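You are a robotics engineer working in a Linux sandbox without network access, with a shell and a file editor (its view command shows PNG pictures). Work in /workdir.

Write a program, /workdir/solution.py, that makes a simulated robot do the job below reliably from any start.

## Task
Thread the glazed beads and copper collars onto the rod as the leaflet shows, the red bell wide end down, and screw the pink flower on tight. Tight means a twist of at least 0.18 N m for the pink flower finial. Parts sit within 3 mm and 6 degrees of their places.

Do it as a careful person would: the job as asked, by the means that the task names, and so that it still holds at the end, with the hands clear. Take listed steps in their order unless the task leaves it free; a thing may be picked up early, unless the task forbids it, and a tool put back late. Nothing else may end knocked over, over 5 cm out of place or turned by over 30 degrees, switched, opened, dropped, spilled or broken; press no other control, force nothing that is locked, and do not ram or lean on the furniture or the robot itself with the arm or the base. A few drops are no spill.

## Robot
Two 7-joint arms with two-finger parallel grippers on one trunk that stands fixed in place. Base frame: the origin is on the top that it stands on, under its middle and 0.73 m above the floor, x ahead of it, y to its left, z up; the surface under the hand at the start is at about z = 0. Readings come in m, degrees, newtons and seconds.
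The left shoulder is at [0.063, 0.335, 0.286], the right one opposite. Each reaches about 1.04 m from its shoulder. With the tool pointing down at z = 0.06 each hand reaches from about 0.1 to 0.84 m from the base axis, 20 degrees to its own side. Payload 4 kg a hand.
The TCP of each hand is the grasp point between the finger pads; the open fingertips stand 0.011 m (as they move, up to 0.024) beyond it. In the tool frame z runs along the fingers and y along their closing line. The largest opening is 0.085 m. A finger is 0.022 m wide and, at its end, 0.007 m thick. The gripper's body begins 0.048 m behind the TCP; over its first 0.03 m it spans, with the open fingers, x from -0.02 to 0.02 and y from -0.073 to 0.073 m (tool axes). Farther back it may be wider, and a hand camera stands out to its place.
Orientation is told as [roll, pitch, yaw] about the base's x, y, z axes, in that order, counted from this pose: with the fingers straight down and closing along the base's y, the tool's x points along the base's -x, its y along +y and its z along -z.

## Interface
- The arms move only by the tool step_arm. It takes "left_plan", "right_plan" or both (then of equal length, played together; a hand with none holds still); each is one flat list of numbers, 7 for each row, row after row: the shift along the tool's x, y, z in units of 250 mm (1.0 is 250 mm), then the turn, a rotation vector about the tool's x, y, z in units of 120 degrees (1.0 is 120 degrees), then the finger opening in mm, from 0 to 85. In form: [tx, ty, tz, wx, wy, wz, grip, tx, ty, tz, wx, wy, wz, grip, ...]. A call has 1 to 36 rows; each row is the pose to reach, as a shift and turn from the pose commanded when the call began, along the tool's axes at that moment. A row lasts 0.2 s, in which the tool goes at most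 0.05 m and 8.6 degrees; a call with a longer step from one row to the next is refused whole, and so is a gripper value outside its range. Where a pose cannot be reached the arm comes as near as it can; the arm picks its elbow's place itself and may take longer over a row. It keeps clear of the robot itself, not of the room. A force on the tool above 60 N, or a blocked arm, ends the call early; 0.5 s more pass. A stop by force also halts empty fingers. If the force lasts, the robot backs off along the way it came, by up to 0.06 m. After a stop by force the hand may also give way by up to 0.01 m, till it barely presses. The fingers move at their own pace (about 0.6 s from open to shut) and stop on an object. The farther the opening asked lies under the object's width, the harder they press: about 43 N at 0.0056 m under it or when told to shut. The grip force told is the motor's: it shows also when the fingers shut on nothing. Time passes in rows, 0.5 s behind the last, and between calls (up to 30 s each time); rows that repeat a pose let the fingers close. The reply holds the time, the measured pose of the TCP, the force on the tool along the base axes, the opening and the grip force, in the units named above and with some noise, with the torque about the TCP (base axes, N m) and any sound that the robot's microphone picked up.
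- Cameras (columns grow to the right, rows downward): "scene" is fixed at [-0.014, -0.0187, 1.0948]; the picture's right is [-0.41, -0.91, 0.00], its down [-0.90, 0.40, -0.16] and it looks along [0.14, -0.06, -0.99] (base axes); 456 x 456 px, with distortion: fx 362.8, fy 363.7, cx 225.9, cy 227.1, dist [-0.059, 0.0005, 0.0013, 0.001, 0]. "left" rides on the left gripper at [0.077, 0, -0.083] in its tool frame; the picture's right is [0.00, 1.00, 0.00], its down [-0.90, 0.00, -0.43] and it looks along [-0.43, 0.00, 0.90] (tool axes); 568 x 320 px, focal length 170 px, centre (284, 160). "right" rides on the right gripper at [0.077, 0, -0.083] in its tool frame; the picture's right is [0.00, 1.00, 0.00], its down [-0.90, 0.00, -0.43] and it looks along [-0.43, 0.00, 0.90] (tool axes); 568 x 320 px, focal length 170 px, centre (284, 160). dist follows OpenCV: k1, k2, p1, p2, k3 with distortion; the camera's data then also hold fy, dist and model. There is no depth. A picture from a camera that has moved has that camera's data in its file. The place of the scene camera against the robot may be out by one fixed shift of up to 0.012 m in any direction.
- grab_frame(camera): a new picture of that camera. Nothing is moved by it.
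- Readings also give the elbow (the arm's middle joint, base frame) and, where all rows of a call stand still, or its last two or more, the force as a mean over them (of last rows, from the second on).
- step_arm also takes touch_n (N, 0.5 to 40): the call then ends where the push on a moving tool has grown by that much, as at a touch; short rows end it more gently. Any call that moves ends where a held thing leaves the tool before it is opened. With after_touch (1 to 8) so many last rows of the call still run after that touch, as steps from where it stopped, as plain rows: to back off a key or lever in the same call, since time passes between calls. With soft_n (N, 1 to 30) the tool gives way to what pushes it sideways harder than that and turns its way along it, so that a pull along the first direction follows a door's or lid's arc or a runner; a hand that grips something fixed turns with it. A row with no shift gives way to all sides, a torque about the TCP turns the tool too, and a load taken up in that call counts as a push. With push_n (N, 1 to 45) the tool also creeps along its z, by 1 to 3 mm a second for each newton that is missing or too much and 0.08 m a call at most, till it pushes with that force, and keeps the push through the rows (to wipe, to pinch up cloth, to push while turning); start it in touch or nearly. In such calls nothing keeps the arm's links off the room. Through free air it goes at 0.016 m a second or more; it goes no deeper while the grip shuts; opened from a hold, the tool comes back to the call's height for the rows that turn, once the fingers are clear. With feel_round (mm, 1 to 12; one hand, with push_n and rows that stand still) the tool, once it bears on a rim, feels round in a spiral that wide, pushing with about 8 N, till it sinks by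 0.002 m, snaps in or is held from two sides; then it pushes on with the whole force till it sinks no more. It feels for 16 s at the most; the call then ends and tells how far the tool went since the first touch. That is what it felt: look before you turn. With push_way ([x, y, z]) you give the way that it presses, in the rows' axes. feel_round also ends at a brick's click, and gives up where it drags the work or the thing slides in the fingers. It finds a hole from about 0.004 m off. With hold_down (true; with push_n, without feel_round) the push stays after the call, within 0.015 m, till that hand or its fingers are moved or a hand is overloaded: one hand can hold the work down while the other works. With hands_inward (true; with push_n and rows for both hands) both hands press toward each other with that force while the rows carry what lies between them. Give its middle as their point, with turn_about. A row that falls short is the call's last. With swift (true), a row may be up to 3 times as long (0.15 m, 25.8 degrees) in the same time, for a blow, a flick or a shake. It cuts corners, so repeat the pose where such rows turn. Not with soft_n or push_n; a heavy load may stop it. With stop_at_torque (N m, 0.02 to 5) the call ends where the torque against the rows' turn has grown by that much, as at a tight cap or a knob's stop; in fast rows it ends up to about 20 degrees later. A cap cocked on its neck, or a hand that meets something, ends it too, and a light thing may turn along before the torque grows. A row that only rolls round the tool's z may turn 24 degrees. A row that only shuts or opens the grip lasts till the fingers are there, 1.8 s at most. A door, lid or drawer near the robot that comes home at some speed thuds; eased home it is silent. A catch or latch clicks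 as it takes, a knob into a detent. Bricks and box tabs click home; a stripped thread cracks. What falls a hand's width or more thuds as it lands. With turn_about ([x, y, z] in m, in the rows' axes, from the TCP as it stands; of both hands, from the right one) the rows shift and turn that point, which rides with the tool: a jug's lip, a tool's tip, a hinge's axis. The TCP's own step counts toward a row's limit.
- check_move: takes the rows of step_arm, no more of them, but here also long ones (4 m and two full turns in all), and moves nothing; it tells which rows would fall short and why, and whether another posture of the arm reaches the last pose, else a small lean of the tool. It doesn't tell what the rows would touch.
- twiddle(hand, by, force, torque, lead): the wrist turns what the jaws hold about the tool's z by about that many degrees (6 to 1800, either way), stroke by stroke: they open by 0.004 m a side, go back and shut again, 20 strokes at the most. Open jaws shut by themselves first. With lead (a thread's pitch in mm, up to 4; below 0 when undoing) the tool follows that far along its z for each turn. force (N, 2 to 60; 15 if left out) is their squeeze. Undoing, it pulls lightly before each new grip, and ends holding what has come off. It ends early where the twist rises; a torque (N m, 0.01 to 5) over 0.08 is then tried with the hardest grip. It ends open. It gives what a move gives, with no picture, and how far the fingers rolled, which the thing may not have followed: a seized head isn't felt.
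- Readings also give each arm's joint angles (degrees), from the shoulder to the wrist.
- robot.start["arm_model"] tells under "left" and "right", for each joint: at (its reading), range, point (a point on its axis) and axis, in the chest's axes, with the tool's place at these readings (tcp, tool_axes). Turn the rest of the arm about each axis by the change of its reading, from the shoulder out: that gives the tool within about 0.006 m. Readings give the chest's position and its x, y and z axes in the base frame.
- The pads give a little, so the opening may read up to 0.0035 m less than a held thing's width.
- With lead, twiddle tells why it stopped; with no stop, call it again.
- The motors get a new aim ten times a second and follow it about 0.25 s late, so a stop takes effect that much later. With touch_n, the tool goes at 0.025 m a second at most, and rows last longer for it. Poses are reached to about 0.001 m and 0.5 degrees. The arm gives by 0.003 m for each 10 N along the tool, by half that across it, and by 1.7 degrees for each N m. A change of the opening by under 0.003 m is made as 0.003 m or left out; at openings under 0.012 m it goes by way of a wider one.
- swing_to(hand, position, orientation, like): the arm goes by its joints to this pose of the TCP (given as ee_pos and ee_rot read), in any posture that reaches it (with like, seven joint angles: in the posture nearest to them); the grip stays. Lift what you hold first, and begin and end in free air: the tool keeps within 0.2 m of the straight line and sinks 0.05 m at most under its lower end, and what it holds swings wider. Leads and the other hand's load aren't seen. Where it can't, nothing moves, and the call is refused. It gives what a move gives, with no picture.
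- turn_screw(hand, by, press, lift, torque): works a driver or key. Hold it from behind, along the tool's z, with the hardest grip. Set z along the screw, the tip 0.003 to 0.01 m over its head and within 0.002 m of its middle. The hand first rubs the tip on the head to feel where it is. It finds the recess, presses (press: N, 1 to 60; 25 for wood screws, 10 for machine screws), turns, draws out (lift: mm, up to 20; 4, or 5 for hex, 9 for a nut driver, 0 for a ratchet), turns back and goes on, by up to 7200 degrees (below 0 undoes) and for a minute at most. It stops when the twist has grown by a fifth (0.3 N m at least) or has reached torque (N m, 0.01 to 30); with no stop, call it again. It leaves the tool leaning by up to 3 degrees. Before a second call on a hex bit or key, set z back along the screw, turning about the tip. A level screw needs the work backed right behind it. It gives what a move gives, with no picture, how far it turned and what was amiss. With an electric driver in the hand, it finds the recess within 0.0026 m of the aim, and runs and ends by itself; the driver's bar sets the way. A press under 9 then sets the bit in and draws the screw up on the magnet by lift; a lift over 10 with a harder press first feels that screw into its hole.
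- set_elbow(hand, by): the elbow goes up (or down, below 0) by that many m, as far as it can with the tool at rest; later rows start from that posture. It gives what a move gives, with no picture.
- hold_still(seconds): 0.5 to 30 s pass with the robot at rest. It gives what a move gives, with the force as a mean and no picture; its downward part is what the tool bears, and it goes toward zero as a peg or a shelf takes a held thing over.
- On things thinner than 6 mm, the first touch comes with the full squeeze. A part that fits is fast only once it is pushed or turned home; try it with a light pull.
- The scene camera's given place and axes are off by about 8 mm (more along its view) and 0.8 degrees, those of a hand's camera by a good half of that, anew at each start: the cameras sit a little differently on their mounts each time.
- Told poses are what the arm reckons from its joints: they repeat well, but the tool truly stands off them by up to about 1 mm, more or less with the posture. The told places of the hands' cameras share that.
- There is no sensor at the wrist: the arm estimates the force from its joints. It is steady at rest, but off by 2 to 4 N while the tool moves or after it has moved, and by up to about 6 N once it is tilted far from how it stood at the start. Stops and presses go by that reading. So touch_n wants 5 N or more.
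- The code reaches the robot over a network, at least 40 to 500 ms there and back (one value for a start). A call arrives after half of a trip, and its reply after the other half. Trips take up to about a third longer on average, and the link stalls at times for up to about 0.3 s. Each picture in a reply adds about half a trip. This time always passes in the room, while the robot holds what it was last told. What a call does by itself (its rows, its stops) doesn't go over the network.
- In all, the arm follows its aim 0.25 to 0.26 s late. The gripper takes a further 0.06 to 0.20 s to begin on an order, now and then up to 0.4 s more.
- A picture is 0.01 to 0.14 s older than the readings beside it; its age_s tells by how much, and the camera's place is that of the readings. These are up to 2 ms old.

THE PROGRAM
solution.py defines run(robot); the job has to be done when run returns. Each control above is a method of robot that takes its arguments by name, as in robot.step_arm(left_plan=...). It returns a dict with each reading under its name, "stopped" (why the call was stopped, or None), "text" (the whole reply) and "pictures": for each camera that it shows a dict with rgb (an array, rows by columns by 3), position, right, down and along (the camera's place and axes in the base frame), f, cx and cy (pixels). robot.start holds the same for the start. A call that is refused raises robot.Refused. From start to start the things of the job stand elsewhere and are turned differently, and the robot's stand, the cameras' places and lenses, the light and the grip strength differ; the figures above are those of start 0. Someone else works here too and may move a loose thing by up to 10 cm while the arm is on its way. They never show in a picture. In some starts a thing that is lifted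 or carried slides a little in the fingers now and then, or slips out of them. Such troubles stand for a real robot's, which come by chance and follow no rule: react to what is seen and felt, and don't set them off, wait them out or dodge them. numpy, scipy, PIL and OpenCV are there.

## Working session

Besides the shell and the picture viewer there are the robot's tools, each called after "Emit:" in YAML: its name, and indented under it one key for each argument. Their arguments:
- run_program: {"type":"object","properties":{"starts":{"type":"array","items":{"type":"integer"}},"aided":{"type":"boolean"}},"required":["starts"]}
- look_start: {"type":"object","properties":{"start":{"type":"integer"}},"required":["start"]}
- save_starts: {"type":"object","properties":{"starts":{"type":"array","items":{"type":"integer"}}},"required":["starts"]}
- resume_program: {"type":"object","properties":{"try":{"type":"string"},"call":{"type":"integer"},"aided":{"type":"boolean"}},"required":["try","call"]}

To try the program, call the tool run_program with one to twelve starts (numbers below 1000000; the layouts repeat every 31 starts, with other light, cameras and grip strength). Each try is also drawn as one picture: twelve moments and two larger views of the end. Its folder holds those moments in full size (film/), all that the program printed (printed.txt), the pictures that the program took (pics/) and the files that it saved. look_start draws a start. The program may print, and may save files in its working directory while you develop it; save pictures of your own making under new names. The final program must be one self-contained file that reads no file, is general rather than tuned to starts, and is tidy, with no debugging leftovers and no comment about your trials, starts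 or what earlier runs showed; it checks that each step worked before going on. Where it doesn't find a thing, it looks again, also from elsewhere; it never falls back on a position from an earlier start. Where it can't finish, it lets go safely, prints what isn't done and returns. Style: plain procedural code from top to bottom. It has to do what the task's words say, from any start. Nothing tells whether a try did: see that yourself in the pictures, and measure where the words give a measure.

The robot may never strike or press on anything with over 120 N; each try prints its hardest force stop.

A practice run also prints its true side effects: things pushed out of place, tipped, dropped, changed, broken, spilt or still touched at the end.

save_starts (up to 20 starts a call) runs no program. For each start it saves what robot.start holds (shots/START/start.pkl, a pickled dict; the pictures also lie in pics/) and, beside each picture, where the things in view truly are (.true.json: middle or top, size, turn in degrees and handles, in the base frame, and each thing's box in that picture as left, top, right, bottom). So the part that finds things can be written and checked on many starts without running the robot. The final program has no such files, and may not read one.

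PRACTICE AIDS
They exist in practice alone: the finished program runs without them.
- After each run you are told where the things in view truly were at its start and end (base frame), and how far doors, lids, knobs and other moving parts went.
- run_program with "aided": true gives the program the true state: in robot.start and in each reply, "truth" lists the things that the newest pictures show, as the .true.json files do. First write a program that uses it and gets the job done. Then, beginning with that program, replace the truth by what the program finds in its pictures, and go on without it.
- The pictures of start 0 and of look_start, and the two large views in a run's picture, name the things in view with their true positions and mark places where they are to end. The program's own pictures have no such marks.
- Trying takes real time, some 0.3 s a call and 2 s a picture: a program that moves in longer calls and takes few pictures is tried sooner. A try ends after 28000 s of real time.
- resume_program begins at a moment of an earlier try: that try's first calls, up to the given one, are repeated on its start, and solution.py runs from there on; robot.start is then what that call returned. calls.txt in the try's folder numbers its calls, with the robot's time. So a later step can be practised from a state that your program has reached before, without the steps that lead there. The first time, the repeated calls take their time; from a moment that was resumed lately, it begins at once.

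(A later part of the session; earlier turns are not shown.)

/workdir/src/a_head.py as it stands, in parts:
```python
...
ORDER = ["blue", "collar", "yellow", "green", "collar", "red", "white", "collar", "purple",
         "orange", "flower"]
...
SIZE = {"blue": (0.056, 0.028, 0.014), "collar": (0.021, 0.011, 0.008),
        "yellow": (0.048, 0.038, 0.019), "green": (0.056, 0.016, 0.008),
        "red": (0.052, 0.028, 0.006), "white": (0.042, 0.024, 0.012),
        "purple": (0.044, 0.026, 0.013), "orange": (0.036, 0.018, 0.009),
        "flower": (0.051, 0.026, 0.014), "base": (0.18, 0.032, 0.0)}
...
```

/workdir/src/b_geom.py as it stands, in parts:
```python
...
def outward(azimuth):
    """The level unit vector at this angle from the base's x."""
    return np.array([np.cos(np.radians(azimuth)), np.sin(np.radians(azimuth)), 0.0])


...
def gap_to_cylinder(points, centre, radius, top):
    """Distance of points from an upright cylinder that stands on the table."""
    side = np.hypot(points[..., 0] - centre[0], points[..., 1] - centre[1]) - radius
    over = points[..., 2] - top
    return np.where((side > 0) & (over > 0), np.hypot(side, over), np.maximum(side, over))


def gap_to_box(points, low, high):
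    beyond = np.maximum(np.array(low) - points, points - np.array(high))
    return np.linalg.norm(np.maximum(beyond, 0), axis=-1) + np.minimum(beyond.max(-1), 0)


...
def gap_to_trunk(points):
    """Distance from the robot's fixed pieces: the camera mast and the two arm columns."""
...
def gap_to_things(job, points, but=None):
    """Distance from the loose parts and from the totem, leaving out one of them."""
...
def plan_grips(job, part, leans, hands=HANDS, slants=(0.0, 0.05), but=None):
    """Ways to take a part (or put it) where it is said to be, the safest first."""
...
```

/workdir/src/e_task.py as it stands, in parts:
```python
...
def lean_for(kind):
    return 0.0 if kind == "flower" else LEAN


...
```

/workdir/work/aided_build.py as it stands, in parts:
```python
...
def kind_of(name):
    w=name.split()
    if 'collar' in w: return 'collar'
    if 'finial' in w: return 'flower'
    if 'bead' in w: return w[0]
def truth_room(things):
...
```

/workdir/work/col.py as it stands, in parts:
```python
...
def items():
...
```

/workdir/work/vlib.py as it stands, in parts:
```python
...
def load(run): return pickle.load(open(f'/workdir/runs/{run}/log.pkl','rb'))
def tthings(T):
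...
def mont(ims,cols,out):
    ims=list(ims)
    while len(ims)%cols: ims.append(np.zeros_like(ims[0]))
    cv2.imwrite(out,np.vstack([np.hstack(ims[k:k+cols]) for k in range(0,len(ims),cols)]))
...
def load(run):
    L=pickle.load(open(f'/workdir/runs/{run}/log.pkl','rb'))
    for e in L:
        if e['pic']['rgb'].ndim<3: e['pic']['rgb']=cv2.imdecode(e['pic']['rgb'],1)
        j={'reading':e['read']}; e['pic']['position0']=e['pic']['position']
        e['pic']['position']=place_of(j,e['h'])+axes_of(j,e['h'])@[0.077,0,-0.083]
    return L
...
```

```bash
cd /workdir; cat src/e_task.py
```

```text
# ---------------------------------------------------------------- looking round

def look(job, hand):
    return view_of(job, hand, job["robot"].grab_frame(camera=hand)["pictures"][hand])


def look_round(job, poses):
    """Pictures from these poses, taken by each hand in turn; an empty hand opens wide for them."""
    views = []
    for hand in HANDS:
        rise(job, hand)
    for hand in HANDS:
        park(job, HANDS[hand == "left"])
        if not job["held"] or job["held"]["hand"] != hand:
            set_jaws(job, hand, 0.085)
            views += [look(job, hand) for pose in poses if go_to_view(job, hand, pose)]
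    return views


def survey(job):
    """Find the base, the loose parts and the free room; look from more places if any is missing."""
    wanted = ORDER[job["done"] + bool(job["held"]):]
    views = []
    for poses in (SURVEY, SEARCH):
        views += look_round(job, poses)
        if not job["calibrated"]:
            views = calibrate(job, views)
        bases = locate(job, views, "base", 1)
        if bases:
            job["base"] = bases[0]
            job["parts"] = [part for kind in sorted(set(wanted))
                            for part in locate(job, views, kind, wanted.count(kind))]
            map_room(job, views)
            job["calibrated"] = True
            if len(job["parts"]) == len(wanted):
                return
    if not bases:
        raise Trouble("the base with the rod is not to be seen")


def resembles(view, thing):
    """Whether outline and colour bear out a near thing; in shade the white bead has no colour."""
    kind = thing["kind"]
    if kind == "white":
        return thing["match"] > 0.4
    return thing["match"] > 0.25 and share(view, thing, coloured(view, kind), 0.4, 0.85) > 0.15


# ---------------------------------------------------------------- taking and putting down

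def come_over(job, grips):
    """Bring a hand to the top of the first of these ways that its arm can follow."""
    for grip in grips[:12:2]:
        hand, way = grip["hand"], grip["way"]
        there = travel(job, hand, way[-1], grip["axes"], grip["joints"])
        check_hold(job)
        if there and in_reach(job, hand, way[[2, 0, 2, -1]]):
            return grip
    raise Trouble("no clear way for a hand")


def check_hold(job):
    """Make sure that the part is still between the fingers."""
    held = job["held"]
    if held and job["reading"][held["hand"] + "_width"] < SIZE[held["kind"]][0] - SQUEEZE + 0.002:
        job["held"] = None
        raise Trouble("it is not in the fingers")


def foot_of(job):
    """The middle of the held part's underside."""
    hand = job["held"]["hand"]
    return place_of(job, hand) + axes_of(job, hand) @ job["held"]["foot"]


def place_for(job, foot):
    """Where the TCP has to be for the held part's underside to be there."""
    return foot - job["axes"][job["held"]["hand"]] @ job["held"]["foot"]


def carry(job, foot, **options):
    """Move the held part's underside to a place; tell whether it got there unstopped."""
    there = move(job, job["held"]["hand"], [place_for(job, foot)], **options)
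    check_hold(job)
    return there


def see_held(job, view, drops):
    """The held part as it best fits the picture, if it has slid down by about one of the drops."""
    kind = job["held"]["kind"]
    middle = foot_of(job) + (job["held"]["seems"] + SIZE[kind][1] / 2) * UP
    fits = [fit([view], {"kind": kind, "at": middle - drop * UP, "up": UP}, (0.0003, 0.0003, 0.005))
            for drop in drops]
    colour = coloured(view, kind)
    best = max(fits, key=lambda thing: thing["match"] + share(view, thing, colour, 0.7, 0.95)
               - share(view, thing, colour, 1.08, 1.4))
    return best, (best["at"] - middle)[2]


def follow_slide(job, view):
    """Note how far the part has slid in the fingers."""
    seen, slid = see_held(job, view, np.arange(-0.005, 0.021, 0.005))
    if not resembles(view, seen):
        raise Trouble("it no longer sits as it was taken")
    if abs(slid) > 0.0012:
        job["held"]["foot"] = job["held"]["foot"] + view["tool"].T @ (slid * UP)


def take(job, part, grips):
    """Grip a loose part after a close look at it, and lift it."""
    kind, (width, height, _) = part["kind"], SIZE[part["kind"]]
    grip = come_over(job, grips)
    hand, way = grip["hand"], grip["way"]
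    job["opening"][hand] = 1000 * (width + SPARE_OPENING)
    if not move(job, hand, [way[2]]):
        raise Trouble("the hand was stopped above it")
    view = look(job, hand)
    seen = fit([view], part, (0.01, 0.01, 0.0), reaches=(8, 5, 3, 2, 2))
    if not resembles(view, seen) or np.linalg.norm(seen["at"] - part["at"]) > 0.007:
        raise Trouble("it is not where it was seen")
    grip_at = way[0] + seen["at"] - part["at"]
    if not move(job, hand, [grip_at + 0.003 * UP], touch_n=8):
        raise Trouble("the fingers met something on the way to it")
    settle(job, hand, grip_at)
    set_jaws(job, hand, width - SQUEEZE)
    foot = axes_of(job, hand).T @ (seen["at"] - height / 2 * UP - place_of(job, hand))
    job["held"] = {"kind": kind, "hand": hand, "lean": grip["lean"], "foot": foot * [1, 0, 1],
                   "seems": 0.0}
    job["parts"] = [other for other in job["parts"] if other is not part]
    check_hold(job)
    view = look(job, hand)
    seen, job["held"]["seems"] = see_held(job, view, [0.0])
    if not resembles(view, seen):
        job["held"] = None
        set_jaws(job, hand, width + SPARE_OPENING)
        raise Trouble("the grip on it does not look right")
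    move(job, hand, way[[2, -1]], pace=0.03)
    check_hold(job)


def let_go(job, way):
    """Open the fingers and back off from the part, as the way leads."""
    hand, width = job["held"]["hand"], SIZE[job["held"]["kind"]][0]
    job["held"] = None
    set_jaws(job, hand, width + SPARE_OPENING)
    shift(job, hand, way[2] - way[0], pace=0.02)


def put_down(job):
    """Stand the held part on a free spot, where it is easy to take for its step."""
    held, height = job["held"], SIZE[job["held"]["kind"]][1]
    spots = map_points(height / 2, 0.04).reshape(-1, 3)
    room = np.minimum(gap_to_room(job, spots), job["edge"][map_cells(spots)])
    handy = np.linalg.norm(spots[:, :2] - [0.42, SIDE[held["hand"]] * 0.2], axis=1)
    for spot_at in spots[np.argsort(0.2 * handy - np.minimum(room, 0.1))[:12]]:
        part = {"kind": held["kind"], "at": spot_at, "up": UP}
        grips = plan_grips(job, part, [held["lean"]], [held["hand"]], slants=[0.0])
        if easy(grips) and easy(plan_grips(job, part, [lean_for(held["kind"])])):
            break
    else:
        raise Trouble("there is no free spot to stand it on")
    grip = come_over(job, grips)
    carry(job, spot_at * [1, 1, 0] + 0.04 * UP, pace=0.03)
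    carry(job, spot_at * [1, 1, 0] - 0.004 * UP, touch_n=7)
    let_go(job, grip["way"])
    job["parts"].append(part)
    return part


def easy(grips):
    return bool(grips) and grips[0]["cost"] < 3.0


def lean_for(kind):
    return 0.0 if kind == "flower" else LEAN


def fetch(job, kind):
    """Get a part into a hand, held as its step needs; from a tight corner it goes by a free spot."""
    options = [(part, plan_grips(job, part, [lean_for(kind)]))
               for part in job["parts"] if part["kind"] == kind]
    if not options:
        raise Trouble("it is not to be seen")
    part, grips = min(options, key=lambda option: option[1][0]["cost"] if option[1] else np.inf)
    if not easy(grips):
        others = plan_grips(job, part, (-20, 0, 20, 35, 42))
        if others and (not grips or others[0]["cost"] < grips[0]["cost"] - 1):
            take(job, part, others)
            part = put_down(job)
            grips = plan_grips(job, part, [lean_for(kind)])
    take(job, part, grips)


# ---------------------------------------------------------------- building

def next_on_stack(job):
    """The next step's part, where it is to end."""
    kind = ORDER[job["done"]]
    return {"kind": kind, "up": UP,
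            "at": job["base"]["at"] * [1, 1, 0] + (stack_top(job) + SIZE[kind][1] / 2) * UP}


def plan_at_rod(job, lean, hands):
    return plan_grips(job, next_on_stack(job), [lean], hands, [lean / LEAN * 0.05], job["base"])


def find_tip(job):
    """Hold the part over the rod and measure the rod's tip with that same hand's camera."""
    hand = job["held"]["hand"]
    over = job["base"]["at"] * [1, 1, 0] + (ROD_TOP + 0.035) * UP
    views = []
    for aside in (0.045, -0.045, 0.0):
        carry(job, over + aside * job["axes"][hand][:, 1], pace=0.03)
        views.append(look(job, hand))
    base = dict(job["base"], bare=max(stack_top(job) + 0.004, 0.15))
    base = fit(views, base, (0.005, 0.005, 0.0), reaches=(6, 4, 3))
    base = fit(views, base, (0.003, 0.003, 0.0), tilt=1.0, reaches=(3, 2, 2))
    tip = base["at"] + (ROD_TOP - BASE_TOP / 2) * base["up"]
    if base["match"] < 0.4 or np.linalg.norm((tip - over)[:2]) > 0.008:
        raise Trouble("the rod is not where it was seen")
    follow_slide(job, views[-1])
    return tip


def force_on(job, hand):
    return np.array(job["reading"][hand + "_force"])


def enter(job, tip, azimuth):
    """Feel for the rod with the part's hole; give the force that was read just above the rod."""
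    hand, step = job["held"]["hand"], 0.0016 if job["held"]["kind"] == "flower" else 0.003
    for steps, angle in FEEL:
        aimed = tip + steps * step * outward(azimuth + angle)
        carry(job, aimed + 0.004 * UP, touch_n=8)
        free = force_on(job, hand)
        if carry(job, aimed - 0.01 * UP, touch_n=7):
            return free
        follow_slide(job, look(job, hand))
        if foot_of(job)[2] < ROD_TOP - 0.0035:
            return free
        carry(job, foot_of(job) + 0.008 * UP)
    raise Trouble("its hole does not find the rod")


def slide_home(job, free):
    """Guide the bead down the rod till it rests on the stack, giving way where the rod pushes."""
    hand = job["held"]["hand"]
    for push in (7, 12, 15, 15, 15):
        carry(job, foot_of(job) * [1, 1, 0] + (stack_top(job) - 0.004) * UP, touch_n=push)
        if foot_of(job)[2] > stack_top(job) + 0.002:
            follow_slide(job, look(job, hand))
        if foot_of(job)[2] < stack_top(job) + 0.003:
            return
        aside = np.clip((force_on(job, hand) - free) / 2000, -0.002, 0.002) * [1, 1, 0]
        carry(job, foot_of(job) + aside + 0.001 * UP)
    if foot_of(job)[2] > min(stack_top(job) + 0.02, ROD_SHOULDER):
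        raise Trouble("it sticks on the rod")


def screw_tight(job):
    """Turn the flower down its thread till the twist stops it twice in a row."""
    hand, start = job["held"]["hand"], foot_of(job)[2] - place_of(job, job["held"]["hand"])[2]
    job["held"], stops = None, 0
    for _ in range(8):
        job["reading"] = job["robot"].twiddle(hand=hand, by=60 if stops else 1500, force=20,
                                              torque=TWIST, lead=PITCH_MM)
        stops = stops + 1 if "twist" in (job["reading"]["stopped"] or "") else 0
        if stops == 2:
            break
    job["axes"][hand] = axes_of(job, hand)
    job["opening"][hand] = 1000 * (SIZE["flower"][0] + SPARE_OPENING)
    height = start + place_of(job, hand)[2]
    rise(job, hand)
    if stops < 2 or height > stack_top(job) + 0.003:
        raise Trouble("it does not come tight on the beads")


def put_on(job):
    """Bring the held part over the rod and onto the stack."""
    held = job["held"]
    grip = come_over(job, plan_at_rod(job, held["lean"], [held["hand"]]))
    free = enter(job, find_tip(job), grip["azimuth"])
    if held["kind"] == "flower":
        screw_tight(job)
        return view_stack(job)
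    slide_home(job, free)
    let_go(job, grip["way"])
    return look(job, held["hand"])


def view_stack(job):
    """A picture of the top of the stack, from close by."""
    grip = come_over(job, plan_at_rod(job, LEAN, HANDS))
    job["opening"][grip["hand"]] = 85.0
    move(job, grip["hand"], [grip["way"][2]])
    return look(job, grip["hand"])


def is_on_stack(job, view):
    """Whether the view shows the next step's part at its place."""
    part = next_on_stack(job)
    seen = fit([view], part, (0.002, 0.002, 0.004))
    return resembles(view, seen) and np.linalg.norm(seen["at"] - part["at"]) < 0.005


def recover(job):
    """After trouble: empty the hands, look over everything again, and look at the stack."""
    if job["held"]:
        rise(job, job["held"]["hand"])
    job["reading"] = job["robot"].hold_still(seconds=2)
    survey(job)
    if job["held"]:
        put_down(job)
    return view_stack(job)


def add_part(job):
    """Do the next step, trying again after whatever goes wrong; tell whether it is done."""
    kind, astray = ORDER[job["done"]], False
    for _ in range(TRIES):
        try:
            if astray and is_on_stack(job, recover(job)) and kind != "flower":
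                return True
            fetch(job, kind)
            if is_on_stack(job, put_on(job)):
                return True
            raise Trouble("it does not show at its place")
        except Trouble as trouble:
            print(f"step {job['done'] + 1}, {kind}: {trouble}")
            astray = True
    return False


def stand_clear(job):
    """Let go of whatever is held, low over the table if that can be done, and park both hands."""
    try:
        if job["held"]:
            put_down(job)
        for hand in HANDS:
            rise(job, hand)
        for hand in HANDS:
            park(job, hand)
    except Trouble as trouble:
        print(f"clearing the hands: {trouble}")


def run(robot):
    job = {"robot": robot, "reading": robot.start, "held": None, "done": 0, "calibrated": False,
           "opening": {hand: 85.0 for hand in HANDS}, "mount": {hand: np.zeros(6) for hand in HANDS}}
    job["axes"] = {hand: axes_of(job, hand) for hand in HANDS}
    try:
        survey(job)
        while job["done"] < len(ORDER) and add_part(job):
            job["done"] += 1
    except Trouble as trouble:
        print(trouble)
    stand_clear(job)
    if job["done"] < len(ORDER):
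        print("Not done:", ", ".join(ORDER[job["done"]:]))
    else:
        print("The totem is built and the flower is tight.")
```

```bash
cd /workdir; cat work/devwrap.py; cat work/vlib.py; cat work/rep.sh work/pp.sh work/build.sh; cat work/sv.py; ls runs work shots
```

```text
# ======== development wrapper
import pickle, sys, time, traceback
LOG = []
np.set_printoptions(precision=4, suppress=True, linewidth=200)
def _say(job, hand, *a):
    r = job['reading']; print('%.0f' % r['clock'], *a, '|', hand[0], r[hand+'_ee_pos'], r[hand+'_force'], r[hand+'_width'], np.int32(r[hand+'_joint angles']), str(r['stopped'] or '')[:70], r.get('heard') or '')
def look(job, hand):
    r = job['robot'].grab_frame(camera=hand)
    f = sys._getframe(1)
    while f.f_code.co_name.startswith('<'): f = f.f_back
    rd = {k: v for k, v in job['reading'].items() if k not in ('pictures', 'truth', 'text')}
    tag = f.f_code.co_name
    LOG.append(dict(h=hand, tag=tag, pic=r['pictures'][hand], truth=r.get('truth', []), read=rd, kind=ORDER[min(job['done'], 10)],
                    state=pickle.loads(pickle.dumps({k: job.get(k) for k in ('held', 'done', 'mount', 'base', 'parts')}))))
    job['truth'] = r.get('truth', [])
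    if tag != 'look_round': _say(job, hand, 'pic', len(LOG) - 1, tag)
    return view_of(job, hand, r['pictures'][hand])
def _true(job, kind, at):
    c = [o for o in job.get('truth', []) if {'flower': 'finial'}.get(kind, kind) in o['name'].split() and 'jar' not in o['name']]
    return min(c, key=lambda o: np.linalg.norm((np.array(o['centre']) - at)[:2]) + 0.3 * abs(o['centre'][2] - at[2])) if c else None
def _wrap(name, after):
    f = globals()[name]
    def g(job, *a, **k):
        t = time.process_time(); r = f(job, *a, **k); after(job, r, a, k, time.process_time() - t); return r
    globals()[name] = g
def _tip(job, r, a, k, t):
    b = _true(job, 'base', r); h = job['held']; mid = foot_of(job) + SIZE[h['kind']][1] / 2 * UP; o = _true(job, h['kind'], mid)
    if b and o:
        A = job['axes'][h['hand']]; B = np.array([unit(A[:, 0] * [1, 1, 0]), A[:, 1], UP])
        e1 = B @ ((r - b['centre']) * [1, 1, 0]); e2 = B @ (mid - o['centre'])
        print('   ERR', h['kind'], h['hand'], 'rod', (1000 * e1[:2]).round(1), 'held', (1000 * e2).round(1), 'net', (1000 * (e1 - e2)[:2]).round(1), 'tilt', o['tilt'])
    else: print('   tip', r)
_wrap('find_tip', _tip)
_wrap('survey', lambda job, r, a, k, t: print('SURVEY %.0f cpu %.0f pic %d' % (job['reading']['clock'], t, len(LOG)), 'base', job['base']['at'][:2], [(p['kind'], *p['at'].round(3).tolist()) for p in job['parts']]))
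_wrap('come_over', lambda job, r, a, k, t: _say(job, r['hand'], 'over az %d lean %d gap %.3f cost %.1f' % (r['azimuth'], r['lean'], r['gap'], r['cost'])))
_wrap('move', lambda job, r, a, k, t: None if r else _say(job, a[0], '  short of', np.array(a[1][-1]), k, 'foot %.4f top %.4f' % (foot_of(job)[2], stack_top(job)) if job['held'] else ''))
_wrap('swing', lambda job, r, a, k, t: None if r else _say(job, a[0], '  swing failed', a[1]))
_wrap('see_held', lambda job, r, a, k, t: print('   held slid %.1f match %.2f' % (1000 * r[1], r[0]['match'])))
_wrap('is_on_stack', lambda job, r, a, k, t: print('STACK', ORDER[job['done']], r, (lambda o: o and (o['centre'], o['tilt']))(_true(job, ORDER[job['done']], next_on_stack(job)['at']))))
_run = run
def run(robot):
    tw = robot.twiddle
    def twiddle(**k):
        r = tw(**k); _say({'reading': r}, k['hand'], 'twiddle', r.get('fingers rolled'), r[k['hand'] + '_torque']); return r
    class R:
        def __getattr__(s, n): return twiddle if n == 'twiddle' else getattr(robot, n)
    try: _run(R())
    except Exception: print(traceback.format_exc())
    finally:
        for e in LOG: e['pic'] = dict(e['pic'], rgb=cv2.imencode('.png', np.asarray(e['pic']['rgb']))[1])
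        pickle.dump(LOG, open('log.pkl', 'wb'))
        print('.' * 2600)
import pickle,glob,time,os
for f in ['src/a_head.py','work/vconst.py','src/b_geom.py','src/c_fit.py','src/c_find.py','src/d_motion.py','src/e_task.py','work/truthjob.py']:
    if os.path.exists('/workdir/'+f): exec(open('/workdir/'+f).read())
np.set_printoptions(precision=2,suppress=True,linewidth=200)
def load(run): return pickle.load(open(f'/workdir/runs/{run}/log.pkl','rb'))
def tthings(T):
    out=[]
    for o in T:
        k=kind_of(o['name'])
        if k: out.append(dict(kind=k,at=np.array(o['centre']),up=UP,tilt=o['tilt']))
        elif 'base' in o['name']: out.append(dict(kind='base',at=np.array(o['centre'][:2]+[0.016]),up=UP,bare=0.05,tilt=o['tilt']))
    for t in out:
        if t['kind']!='base' and t['at'][2]<SIZE[t['kind']][1]/2+0.001: t['at'][2]=SIZE[t['kind']][1]/2
    return out
def draw(view,things,S=5,R=45,centre=None,extra=None):
    c=project(view,things[0]['at']) if centre is None else centre
    M=np.float32([[S,0,S*R-S*c[0]],[0,S,S*R-S*c[1]]])
    im=cv2.warpAffine(view['rgb'][...,::-1].astype(np.uint8),M,(2*R*S,2*R*S),flags=cv2.INTER_CUBIC)
    for t in things:
        p,n=outline(view,t)
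        for q in project(view,p)@M[:,:2].T+M[:,2]: cv2.circle(im,(int(q[0]*8),int(q[1]*8)),8,(0,255,0),-1,cv2.LINE_AA,3)
    if extra: cv2.putText(im,extra,(3,12),0,.45,(255,0,255),1)
    return im
def mont(ims,cols,out):
    ims=list(ims)
    while len(ims)%cols: ims.append(np.zeros_like(ims[0]))
    cv2.imwrite(out,np.vstack([np.hstack(ims[k:k+cols]) for k in range(0,len(ims),cols)]))
RUNS=['007_start%d'%s for s in (0,2,16,19,21,28)]
def load(run):
    L=pickle.load(open(f'/workdir/runs/{run}/log.pkl','rb'))
    for e in L:
        if e['pic']['rgb'].ndim<3: e['pic']['rgb']=cv2.imdecode(e['pic']['rgb'],1)
        j={'reading':e['read']}; e['pic']['position0']=e['pic']['position']
        e['pic']['position']=place_of(j,e['h'])+axes_of(j,e['h'])@[0.077,0,-0.083]
    return L
def V(job,e): job['reading']=e['read']; return view_of(job,e['h'],e['pic'])
def J(e):
    job=pickle.loads(pickle.dumps(e['state'])); job['reading']=e['read']; job['axes']={h:axes_of(job,h) for h in HANDS}
    return job,view_of(job,e['h'],e['pic'])
cd /workdir
for d in runs/$1_*; do echo "== $d"; grep -h "^step\|Traceback\|Error\|Not done\|clearing\|totem is\|XXX" $d/printed.txt | cut -c1-150; done
grep -h "ERR" runs/$1_*/printed.txt | python -c "
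import sys,re,numpy as np
np.set_printoptions(precision=1,suppress=True)
R=[(l.split()[1],[float(x) for x in re.findall(r'-?\d+\.?\d*',l)],l) for l in sys.stdin]
for f in (0,1):
  A=np.array([r[1] for r in R if (r[0]=='flower')==f]); print('flower' if f else 'beads',len(A),'rod2 held3 net2 tilt',A.mean(0),A.std(0)) if len(A) else 0
for r in R:
  if max(map(abs,r[1][4:7]))>2.2 or r[1][7]>3: print(r[2].rstrip())
"
# pp.sh run pattern before after
grep -v "^\.\.\.\|swing failed\| find_tip \| enter |\| put_on |" /workdir/runs/$1/printed.txt | sed -E 's/\[ *-?[0-9]+( +-?[0-9]+){6}\]//; s/stopped in row [0-9]+ \((left|right) hand\): //; s/the force on the tool changed.*/TOUCH/' | grep -m${5:-1} -B$3 -A$4 "$2" | cut -c1-${6:-170}
cd /workdir; cat src/a_head.py src/b_geom.py src/c_fit.py src/c_find.py src/d_motion.py src/e_task.py > solution.py
[ "$1" = dev ] && cat work/devwrap.py >> solution.py
python -c "import ast;ast.parse(open('solution.py').read())"; python -m pyflakes solution.py 2>/dev/null; wc -l solution.py
exec(open('/workdir/work/vlib.py').read())
import sys
ims=[]
for run in sys.argv[1:] or RUNS:
    job={'mount':{h:np.zeros(6) for h in HANDS},'done':0,'held':None,'calibrated':False}
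    L=[e for e in load(run) if e['tag'] in('survey','look_round')][:10]; TT=[o for e in L for o in e['truth']]; T=tthings(TT)
    def look_round(job,poses): return [V(job,e) for e in L] if poses is SURVEY else print('SEARCH') or []
    t=time.time(); survey(job); t1=time.time()
    err=[min([np.linalg.norm(p['at']-t['at']) for t in T if t['kind']==p['kind']]+[1]) for p in job['parts']+[job['base']]]
    c=[(lambda g:g[0]['cost'] if g else 99)(plan_grips(job,p,[lean_for(p['kind'])])) for p in job['parts']]
    print(run,'%.1f'%(t1-t),len(job['parts']),'%.1f'%(1000*max(err)),np.array(c).round(1))
    im=np.zeros(MAP_SHAPE+(3,),np.uint8); im[job['edge']>0]=(60,90,0); im[job['room']<0,2]=200
    tr=truth_room(TT)<0; im[tr^ndimage.binary_erosion(tr)]=(255,255,0)
    for t in job['parts']+[job['base']]: c=map_cells(t['at']); cv2.circle(im,(int(c[1]),int(c[0])),int(SIZE[t['kind']][0]/0.01),(255,255,255),1)
    im=im[::-1,::-1].copy(); cv2.putText(im,run,(2,12),0,.45,(255,255,255),1); ims.append(im)
mont(ims,4 if len(ims)>6 else 3,'/workdir/work/a.png')
runs:
003_start0
004_start0
005_start0
006_start0
006_start16
006_start19
006_start21
006_start27
006_start28
007_start0
007_start16
007_start19
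007_start2
007_start21
007_start28
008_start0
009_start0
010_start0
011_start0
012_start0
013_start0
014_start1
014_start11
014_start25
014_start3
015_start11
016_start10
016_start12
016_start13
016_start14
016_start15
016_start17
016_start4
016_start5
016_start6
016_start7
016_start8
016_start9

shots:
0
1
10
11
12
13
14
15
16
17
18
19
2
20
21
22
23
24
25
26
27
28
29
3
30
31
32
4
5
6
7
8
9

work:
a.png
aided_build.py
aided_task.py
allt.pkl
b.png
build.sh
cal0.py
cal1.py
cal2.py
cal3.py
col.pkl
col.py
det.py
devwrap.py
dump.py
e1.py
e2.py
e2e.py
evalplan.py
hand.py
lay.png
lay.py
lib0.py
mast.py
mont.py
mounts.pkl
mounts2.pkl
mp.py
ov.py
pad.py
pp.sh
prof.py
prof2.py
q.py
rect.py
rep.sh
scenes0.png
scenes1.png
scenes2.png
see.py
sl.pkl
sl.py
sl2.py
src_old
sv.py
truthjob.py
vconst.py
vlib.py
```

View /workdir/start0/pics/000_scene.png

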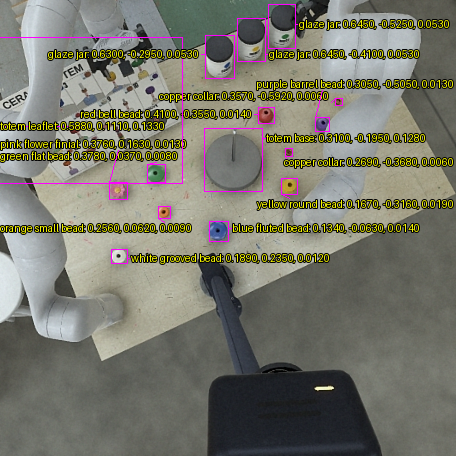

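```bash
cd /workdir; cat work/truthjob.py; cat > work/t15.py <<'EOF'
exec(open('/workdir/work/vlib.py').read())
L=load('016_start15')
print([(i,e['tag'],e['h'][0]) for i,e in enumerate(L)][:40])
R=[e for e in L if e['tag']=='look_round'][10:20]
seen={}
for e in R:
    for o in e['truth']: seen[(o['name'],tuple(np.round(o['centre'],2)))]=o
for o in seen.values():
    if 'jar' in o['name'] or 'leaflet' in o['name'] or 'yellow' in o['name']: print(o)
mont([e['pic']['rgb'][...,::-1] for e in R],3,'/workdir/work/a.png')
EOF
python work/t15.py
```

```text
def kind_of(name):
    w=name.split()
    if 'collar' in w: return 'collar'
    if 'finial' in w: return 'flower'
    if 'bead' in w: return w[0]
def truth_room(things):
    X,Y=np.meshgrid(MAP_CORNER[0]+MAP_CELL*np.arange(MAP_SHAPE[0]),MAP_CORNER[1]+MAP_CELL*np.arange(MAP_SHAPE[1]),indexing='ij')
    B=np.zeros(MAP_SHAPE,bool)
    for o in things:
        c=o['centre']
        if 'jar' in o['name']: B|=np.hypot(X-c[0],Y-c[1])<0.046
        if 'leaflet' in o['name']:
            a=np.radians(o['yaw']);u=(X-c[0])*np.cos(a)+(Y-c[1])*np.sin(a);v=-(X-c[0])*np.sin(a)+(Y-c[1])*np.cos(a)
            B|=(abs(u)<.213)&(abs(v)<.1)
    return ndimage.distance_transform_edt(~B)*MAP_CELL-MAP_CELL
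def truth_job(things):
    job={'parts':[{'kind':kind_of(o['name']),'at':np.array(o['centre'])} for o in things if kind_of(o['name'])]}
    job['rod']=np.array([o['centre'][:2]+[0.] for o in things if 'base' in o['name']][0])
    job['room']=truth_room(things)
    return job
[(0, 'look_round', 'l'), (1, 'look_round', 'l'), (2, 'look_round', 'l'), (3, 'look_round', 'l'), (4, 'look_round', 'l'), (5, 'look_round', 'r'), (6, 'look_round', 'r'), (7, 'look_round', 'r'), (8, 'look_round', 'r'), (9, 'look_round', 'r'), (10, 'take', 'l'), (11, 'take', 'l'), (12, 'find_tip', 'l'), (13, 'find_tip', 'l'), (14, 'find_tip', 'l'), (15, 'put_on', 'l'), (16, 'take', 'r'), (17, 'take', 'r'), (18, 'find_tip', 'r'), (19, 'find_tip', 'r'), (20, 'find_tip', 'r'), (21, 'put_on', 'r'), (22, 'take', 'r'), (23, 'look_round', 'l'), (24, 'look_round', 'l'), (25, 'look_round', 'l'), (26, 'look_round', 'l'), (27, 'look_round', 'l'), (28, 'look_round', 'r'), (29, 'look_round', 'r'), (30, 'look_round', 'r'), (31, 'look_round', 'r'), (32, 'look_round', 'r'), (33, 'view_stack', 'l'), (34, 'look_round', 'l'), (35, 'look_round', 'l'), (36, 'look_round', 'l'), (37, 'look_round', 'l'), (38, 'look_round', 'l'), (39, 'look_round', 'r')]
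{'name': 'yellow round bead', 'centre': [0.441, -0.045, 0.019], 'size': [0.048, 0.048, 0.038], 'yaw': 150.0, 'tilt': 0, 'foot_top_z': [0.0, 0.038]}
{'name': 'totem leaflet', 'centre': [0.66, 0.091, 0.133], 'size': [0.42, 0.193, 0.265], 'yaw': -134.0, 'tilt': 0, 'foot_top_z': [0.0, 0.265]}
{'name': 'glaze jar', 'centre': [0.378, -0.251, 0.053], 'size': [0.086, 0.086, 0.105], 'yaw': -135.0, 'tilt': 0, 'foot_top_z': [0.0, 0.105]}
{'name': 'glaze jar', 'centre': [0.297, -0.332, 0.053], 'size': [0.086, 0.086, 0.105], 'yaw': -149.0, 'tilt': 0, 'foot_top_z': [0.0, 0.105]}
{'name': 'glaze jar', 'centre': [0.449, -0.159, 0.053], 'size': [0.086, 0.086, 0.105], 'yaw': -121.0, 'tilt': 0, 'foot_top_z': [0.0, 0.105]}
```

View /workdir/work/a.png

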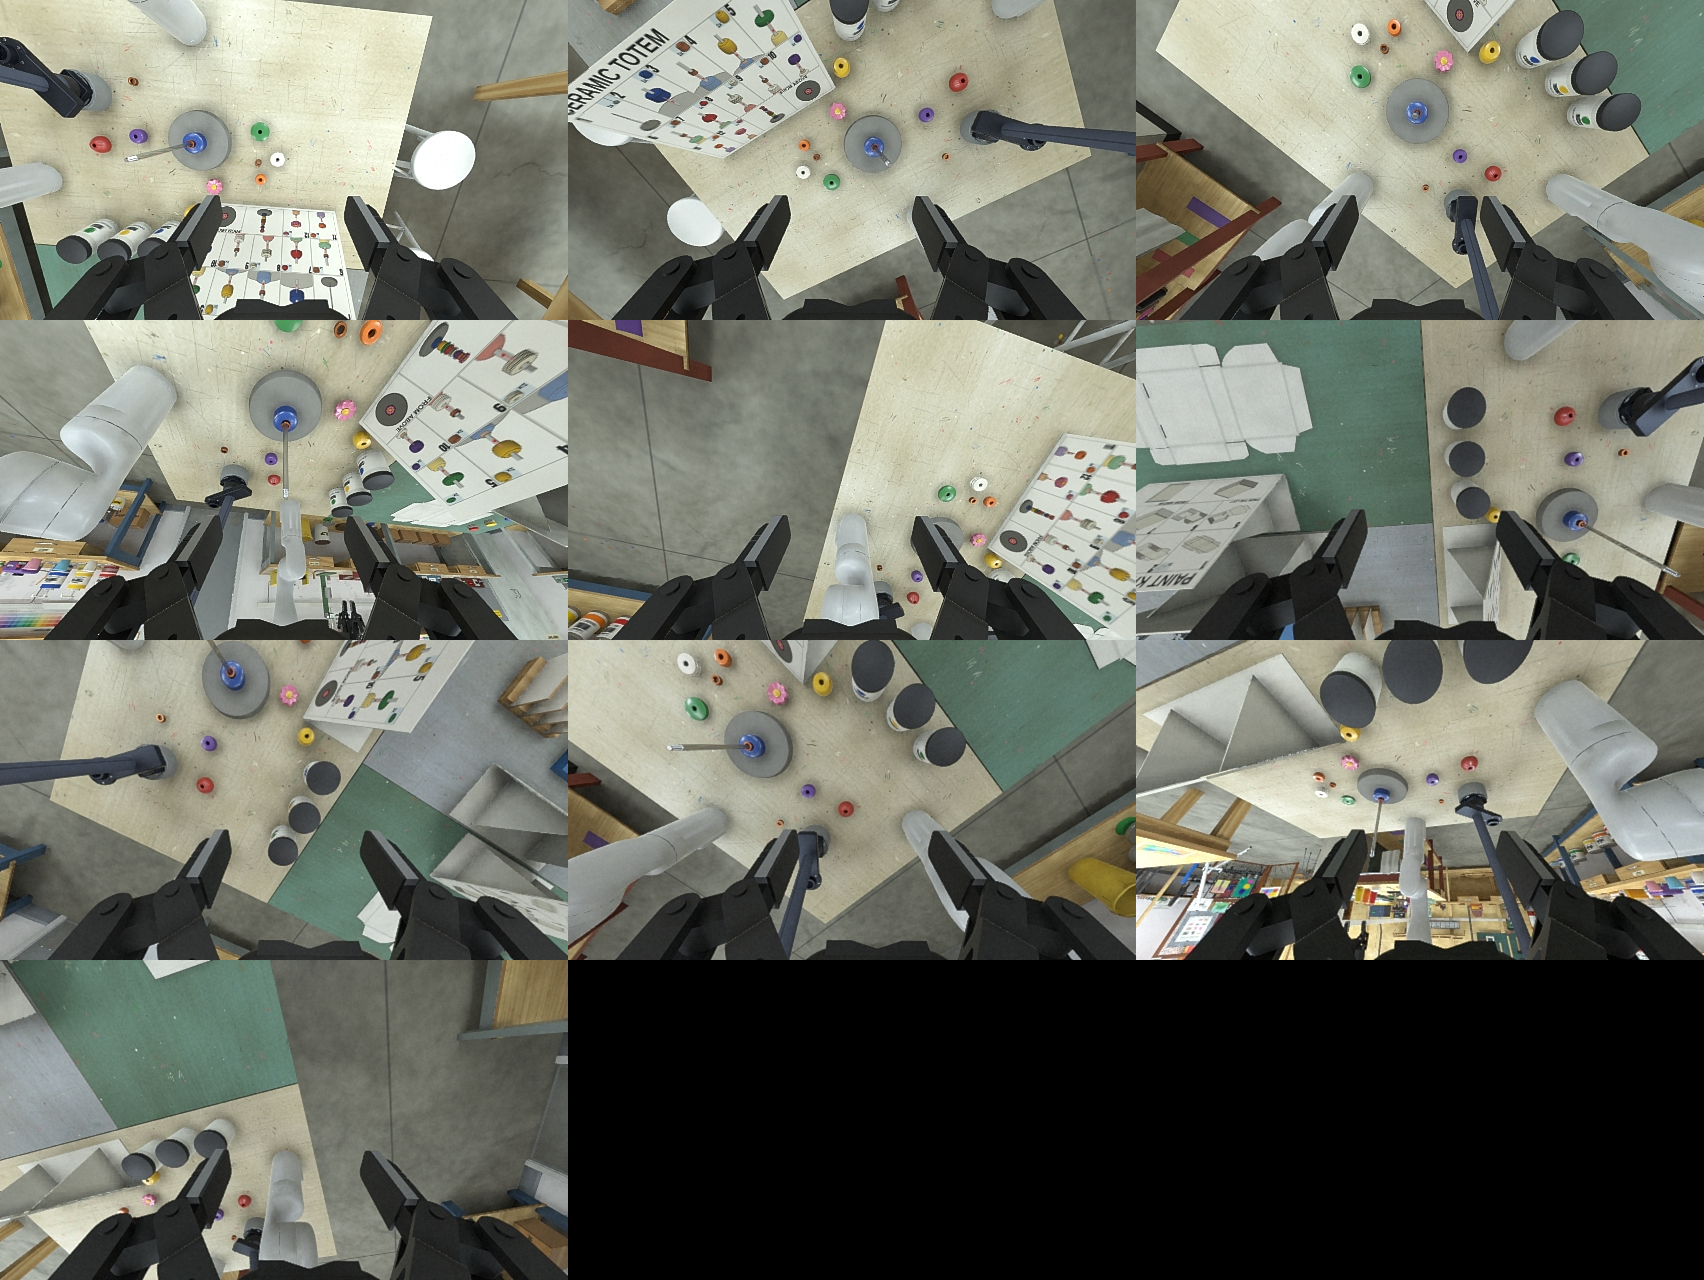

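```bash
cd /workdir; cat > work/moves.py <<'EOF'
exec(open('/workdir/work/vlib.py').read())
import json
def lay(s):
    T={}
    for f in glob.glob(f'/workdir/shots/{s}/pics/*.true.json'):
        d=json.load(open(f)); d=d['things'] if isinstance(d,dict) and 'things' in d else d
        for o in d: T[(o['name'],tuple(np.round(o['centre'],2)))]=o
    return list(T.values())
def gapto(o,c):
    p=np.array(o['centre'][:2])
    if 'leaflet' in o['name']:
        a=np.radians(o['yaw']); d=c-p; u=d@[np.cos(a),np.sin(a)]; v=d@[-np.sin(a),np.cos(a)]
        return np.hypot(max(abs(u)-.21,0),max(abs(v)-.0965,0))
    return np.linalg.norm(c-p)-o['size'][0]/2
if __name__=='__main__':
  for d in sorted(glob.glob('/workdir/runs/01[346]_*')):
    run=d.split('/')[-1]
    try: L=load(run)
    except Exception as ex: continue
    first={}
    for e in L[:10]:
        for o in e['truth']: first[(o['name'],tuple(np.round(o['centre'],2)))]=o
    F=list(first.values()); known=[(o['name'],np.array(o['centre'])) for o in F]
    for i,e in enumerate(L):
        for o in e['truth']:
            c=np.array(o['centre'])
            if kind_of(o['name']) and c[2]<0.025 and not any(n==o['name'] and np.linalg.norm(c-k)<0.015 for n,k in known):
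                dist=min(np.linalg.norm(c-k) for n,k in known if n==o['name']); known.append((o['name'],c))
                others=[p for p in e['truth']+[p for p in F if not kind_of(p['name'])] if p is not o and (p['centre'][2]<0.03 or not kind_of(p['name']))]
                g=sorted((round(gapto(p,c[:2])-o['size'][0]/2,3),p['name'][:12]) for p in others)[:1]
                print(run,i,e['tag'],o['name'][:12],c*1000,'moved %.3f'%dist,o['tilt'],g)
EOF
python work/moves.py; cat shots/3/pics/000_scene.true.json | head -c 600; ls shots/3 shots/3/pics; python -c "
import pickle;d=pickle.load(open('work/allt.pkl','rb'));print(type(d),len(d)); print(list(d.items())[0] if isinstance(d,dict) else d[0])" | head -c 1500
```

```text
014_start1 74 take pink flower  [ 481. -221.   13.] moved 0.342 0 [(np.float64(0.072), 'totem base')]
014_start11 11 look_round blue fluted  [514. 123.  14.] moved 0.087 0 [(np.float64(0.193), 'totem base')]
014_start11 162 view_stack pink flower  [ 439. -221.   13.] moved 0.022 0 [(np.float64(0.097), 'totem base')]
016_start10 41 take red bell bea [ 354. -227.   14.] moved 0.050 0 [(np.float64(0.023), 'totem base')]
016_start12 11 look_round blue fluted  [160.  64.  14.] moved 0.065 0 [(np.float64(0.066), 'pink flower ')]
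016_start13 10 take blue fluted  [ 78. -54.  14.] moved 0.063 0 [(np.float64(0.148), 'white groove')]
016_start14 11 look_round blue fluted  [123.  74.  14.] moved 0.093 0 [(np.float64(0.009), 'green flat b')]
016_start15 23 look_round yellow round [441. -45.  19.] moved 0.063 0 [(np.float64(0.016), 'totem leafle')]
016_start17 37 look_round copper colla [ 102. -473.   11.] moved 0.058 90 [(np.float64(0.166), 'copper colla')]
016_start17 77 view_stack copper colla [ 442. -180.   11.] moved 0.288 90 [(np.float64(0.085), 'totem base')]
016_start17 232 view_stack pink flower  [ 440. -181.   13.] moved 0.360 0 [(np.float64(0.068), 'totem base')]
016_start17 301 look_round pink flower  [447.   5.  20.] moved 0.186 46 [(np.float64(-0.017), 'totem leafle')]
016_start4 35 look_round copper colla [ -7. 145.   6.] moved 0.051 0 [(np.float64(0.077), 'copper colla')]
016_start5 29 look_round green flat b [290.  89.   8.] moved 0.071 0 [(np.float64(0.131), 'white groove')]
016_start6 29 look_round green flat b [433.  59.   8.] moved 0.077 0 [(np.float64(0.03), 'totem leafle')]
{"time_s": 0.0, "things": [{"name": "blue fluted bead", "centre": [0.247, 0.327, 0.014], "size": [0.056, 0.056, 0.028], "yaw": 31.0, "tilt": 0, "foot_top_z": [0.0, 0.028], "box": [155, 181, 175, 199]}, {"name": "copper collar", "centre": [0.249, -0.323, 0.006], "size": [0.021, 0.021, 0.011], "yaw": -109.0, "tilt": 0, "foot_top_z": [0.0, 0.011], "box": [341, 326, 351, 337]}, {"name": "yellow round bead", "centre": [0.359, -0.262, 0.019], "size": [0.048, 0.048, 0.038], "yaw": -58.0, "tilt": 0, "foot_top_z": [0.0, 0.038], "box": [346, 276, 367, 298]}, {"name": "green flat bead", "centre": [0.289,shots/3:
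pics
start.pkl

shots/3/pics:
000_left.json
000_left.png
000_left.true.json
000_right.json
000_right.png
000_right.true.json
000_scene.json
000_scene.png
000_scene.true.json
<class 'dict'> 33
(0, [{'name': 'blue fluted bead', 'centre': [0.134, -0.063, 0.014], 'size': [0.056, 0.056, 0.028], 'yaw': 145.0, 'tilt': 0, 'foot_top_z': [0.0, 0.028], 'box': [209, 221, 228, 241]}, {'name': 'copper collar', 'centre': [0.357, -0.592, 0.006], 'size': [0.021, 0.021, 0.011], 'yaw': 58.0, 'tilt': 0, 'foot_top_z': [0.0, 0.011], 'box': [335, 98, 342, 105]}, {'name': 'yellow round bead', 'centre': [0.167, -0.316, 0.019], 'size': [0.048, 0.048, 0.038], 'yaw': 52.0, 'tilt': 0, 'foot_top_z': [0.0, 0.038], 'box': [281, 178, 297, 194]}, {'name': 'green flat bead', 'centre': [0.378, 0.037, 0.008], 'size': [0.056, 0.056, 0.016], 'yaw': -175.0, 'tilt': 0, 'foot_top_z': [0.0, 0.016], 'box': [147, 164, 165, 182]}, {'name': 'red bell bead', 'centre': [0.41, -0.355, 0.014], 'size': [0.052, 0.052, 0.028], 'yaw': 19.0, 'tilt': 0, 'foot_top_z': [0.0, 0.028], 'box': [258, 107, 274, 123]}, {'name': 'white grooved bead', 'centre': [0.189, 0.235, 0.012], 'size': [0.042, 0.042, 0.024], 'yaw': 23.0, 'tilt': 0, 'foot_top_z': [0.0, 0.024], 'box': [111, 249, 127, 263]}, {'name': 'copper collar', 'centre': [0.269, -0.368, 0.006], 'size': [0.021, 0.021, 0.011], 'yaw': -124.0, 'tilt': 0, 'foot_top_z': [0.0, 0.011], 'box': [285, 148, 292, 156]}, {'name': 'purple barrel bead', 'centre': [0.305, -0.505, 0.013], 'size': [0.044, 0.044, 0.026], 'yaw': -36.0, 'tilt': 0, 'foot_top_z': [0.0, 0.026], 'box': [315, 117, 329, 131]}, {'name': 'orange small bead', 'centre': [0.256, 0.062, 0.009], 'size': [
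```

```bash
cd /workdir; cat > work/mc.py <<'EOF'
exec(open('/workdir/work/moves.py').read().split("if __name__")[0])
import sys
ALL=pickle.load(open('/workdir/work/allt.pkl','rb'))
rng=np.random.default_rng(int(sys.argv[1]))
hard=[];n=0
def mkjob(T):
    tt=tthings(T); return {'parts':[t for t in tt if t['kind']!='base'],'base':[t for t in tt if t['kind']=='base'][0],'room':truth_room(T)-0.005,'done':0}
for s in range(int(sys.argv[1]),31,2):
    T=ALL[s]; job=mkjob(T)
    for part in list(job['parts']):
        step=[i for i,k in enumerate(ORDER) if k==part['kind']][0]
        left=[p for p in job['parts'] if p is part or [i for i,k in enumerate(ORDER) if k==p['kind']][-1]>step]
        for rep in range(4):
            for _ in range(50):
                at=part['at']+rng.uniform(.05,.1)*outward(rng.uniform(0,360)); w=SIZE[part['kind']][0]
                j=dict(job,parts=[p for p in left if p is not part])
                g=min([gapto(o,at[:2]) for o in T if not kind_of(o['name'])]+[np.linalg.norm((p['at']-at)[:2])-SIZE[p['kind']][0]/2 for p in j['parts']]+[gap_to_trunk(at)])-w/2
                if g>0.009: break
            p=dict(part,at=at); j['parts'].append(p); n+=1
            if g>0.09: continue
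            gr=plan_grips(j,p,[lean_for(p['kind'])]) or plan_grips(j,p,(0,20,-20,35,42))
            if not gr: hard.append((s,j['parts'],p)); print(s,p['kind'],at*1000,'gap %.3f'%g,'trunk %.3f'%(gap_to_trunk(at)-w/2),'things %.3f'%(gap_to_things(j,at,p)-w/2),flush=True)
print(n,len(hard)); pickle.dump(hard,open(f'/workdir/work/hard{sys.argv[1]}.pkl','wb'))
EOF
(python work/mc.py 0 > work/mc0.txt &  python work/mc.py 1 > work/mc1.txt; wait); tail -n 30 work/mc0.txt work/mc1.txt
```

```text
==> work/mc0.txt <==
10 orange [ 592.72 -111.41    9.  ] gap 0.031 trunk 0.511 things 0.175
18 collar [ 227.9  -272.25    5.5 ] gap 0.012 trunk 0.120 things 0.012
30 collar [ 562.39 -180.03    5.5 ] gap 0.016 trunk 0.467 things 0.148
684 3

==> work/mc1.txt <==
5 orange [ 572.43 -334.85    9.  ] gap 0.009 trunk 0.447 things 0.189
9 collar [ 582.36 -440.66    5.5 ] gap 0.011 trunk 0.476 things 0.146
15 yellow [470.26 -72.87  19.  ] gap 0.016 trunk 0.379 things 0.102
23 collar [535.22  -3.47   5.5 ] gap 0.016 trunk 0.456 things 0.143
25 collar [506.   -92.78   5.5 ] gap 0.034 trunk 0.432 things 0.156
27 collar [ 479.19 -237.89    5.5 ] gap 0.013 trunk 0.372 things 0.135
648 6
```

```bash
cd /workdir; cat > work/mc2.py <<'EOF'
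exec(open('/workdir/work/moves.py').read().split("if __name__")[0])
ALL=pickle.load(open('/workdir/work/allt.pkl','rb'))
H=pickle.load(open('work/hard0.pkl','rb'))+pickle.load(open('work/hard1.pkl','rb'))
s,P,p=[h for h in H if h[0]==15][0]; q=dict(p,at=np.array([.441,-.045,.019])); H.append((15,[x for x in P if x is not p]+[q],q))
def gap_to_room(job,points,but=None):
    g=[gap_to_things(job,points,but),gap_to_trunk(points)-0.002]
    for o in job['T']:
        if 'jar' in o['name']: g.append(gap_to_cylinder(points,o['centre'],0.043+0.007,job['jar']))
        if 'leaflet' in o['name']:
            a=o['yaw']; d=points-[*o['centre'][:2],0]; v=outward(a+90); v=v*np.sign(v@o['centre'])
            loc=np.stack([d@outward(a),d@v,d[...,2]],-1); b=gap_to_box(loc,(-.21,-.0965,-1),(.21,.0965,.265))
            if job['wedge']: b=np.maximum(b,(loc[...,2]-0.01-2*(loc[...,1]+.0965))/5**.5)
            g.append(b-0.007)
    return np.min(g,0)
for s,P,p in H:
    T=ALL[s]; tt=tthings(T); r=[]
    for jar,wedge in((.27,0),(.11,0),(.27,1),(.11,1)):
        job={'parts':P,'base':[t for t in tt if t['kind']=='base'][0],'T':T,'jar':jar,'wedge':wedge}
        gr=plan_grips(job,p,(0,20,-20,35,42)); r.append('%2d %.3f'%(gr[0]['lean'],gr[0]['gap']) if gr else '   -    ')
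    print(s,p['kind'],r,min((round(gapto(o,p['at'][:2]),3),o['name']) for o in T if not kind_of(o['name'])))
EOF
python work/mc2.py; python - <<'EOF'
import pickle,numpy as np
A=pickle.load(open('/workdir/work/allt.pkl','rb'))
for s in range(0,31,2):
    l=[o for o in A[s] if 'leaflet' in o['name']][0]; J=[o for o in A[s] if 'jar' in o['name']]
    a=np.radians(round(l['yaw']/45)*45); R=np.array([[np.cos(a),np.sin(a)],[-np.sin(a),np.cos(a)]])
    print(s,l['yaw'],l['size'],(R@l['centre'][:2]).round(2),[(R@j['centre'][:2]).round(2).tolist() for j in J],set(o['name'] for o in A[s] if not any(w in o['name'] for w in('bead','collar','finial','base','jar','leaflet'))))
EOF
```

```text
10 orange ['   -    ', '   -    ', '   -    ', '   -    '] (np.float64(0.049), 'glaze jar')
18 collar ['   -    ', '   -    ', '   -    ', '   -    '] (np.float64(0.023), 'totem base')
30 collar ['35 0.003', '20 0.006', '35 0.003', '20 0.006'] (np.float64(0.026), 'glaze jar')
5 orange ['42 0.006', '42 0.006', '42 0.006', '42 0.006'] (np.float64(0.027), 'glaze jar')
9 collar ['   -    ', '   -    ', '   -    ', '   -    '] (np.float64(0.022), 'glaze jar')
15 yellow ['   -    ', '   -    ', '   -    ', '   -    '] (np.float64(0.04), 'totem leaflet')
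23 collar ['20 0.003', '20 0.003', '20 0.003', '20 0.003'] (np.float64(0.026), 'totem leaflet')
25 collar ['   -    ', '   -    ', '   -    ', '   -    '] (np.float64(0.044), 'glaze jar')
27 collar ['   -    ', '   -    ', '   -    ', '   -    '] (np.float64(0.023), 'glaze jar')
15 yellow ['   -    ', '   -    ', '   -    ', '   -    '] (np.float64(0.04), 'totem leaflet')
0 -86.0 [0.42, 0.193, 0.265] [-0.11  0.59] [[0.41, 0.64], [0.52, 0.64], [0.3, 0.63]] set()
2 -133.0 [0.42, 0.193, 0.265] [-0.61  0.39] [[-0.21, 0.43], [-0.09, 0.44], [0.02, 0.44]] set()
4 -141.0 [0.42, 0.193, 0.265] [-0.63  0.4 ] [[-0.21, 0.43], [-0.09, 0.44], [0.02, 0.44]] set()
6 -94.0 [0.42, 0.193, 0.265] [-0.23  0.6 ] [[0.43, 0.64], [0.31, 0.64], [0.2, 0.63]] set()
8 -91.0 [0.42, 0.193, 0.265] [-0.23  0.6 ] [[0.31, 0.64], [0.2, 0.63], [0.43, 0.64]] set()
10 -87.0 [0.42, 0.193, 0.265] [-0.17  0.6 ] [[0.2, 0.63], [0.31, 0.64], [0.43, 0.64]] set()
12 -91.0 [0.42, 0.193, 0.265] [-0.21  0.61] [[0.43, 0.64], [0.31, 0.64], [0.2, 0.63]] set()
14 -85.0 [0.42, 0.193, 0.265] [-0.21  0.53] [[0.31, 0.64], [0.2, 0.63], [0.43, 0.64]] set()
16 -134.0 [0.42, 0.193, 0.265] [-0.57  0.4 ] [[-0.21, 0.43], [-0.09, 0.44], [0.02, 0.44]] set()
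18 -90.0 [0.42, 0.193, 0.265] [-0.03  0.61] [[0.52, 0.64], [0.41, 0.64], [0.3, 0.63]] set()
20 -89.0 [0.42, 0.193, 0.265] [-0.19  0.6 ] [[0.43, 0.64], [0.31, 0.64], [0.2, 0.63]] set()
22 -91.0 [0.42, 0.193, 0.265] [-0.19  0.6 ] [[0.43, 0.64], [0.31, 0.64], [0.2, 0.63]] set()
24 -89.0 [0.42, 0.193, 0.265] [-0.21  0.56] [[0.2, 0.63], [0.31, 0.64], [0.43, 0.64]] set()
26 -129.0 [0.42, 0.193, 0.265] [-0.61  0.39] [[-0.21, 0.43], [-0.09, 0.44]] set()
28 -92.0 [0.42, 0.193, 0.265] [-0.24  0.5 ] [[0.31, 0.55], [0.2, 0.53], [0.43, 0.55]] set()
30 -83.0 [0.42, 0.193, 0.265] [-0.24  0.58] [[0.2, 0.63], [0.31, 0.64], [0.43, 0.64]] set()
```

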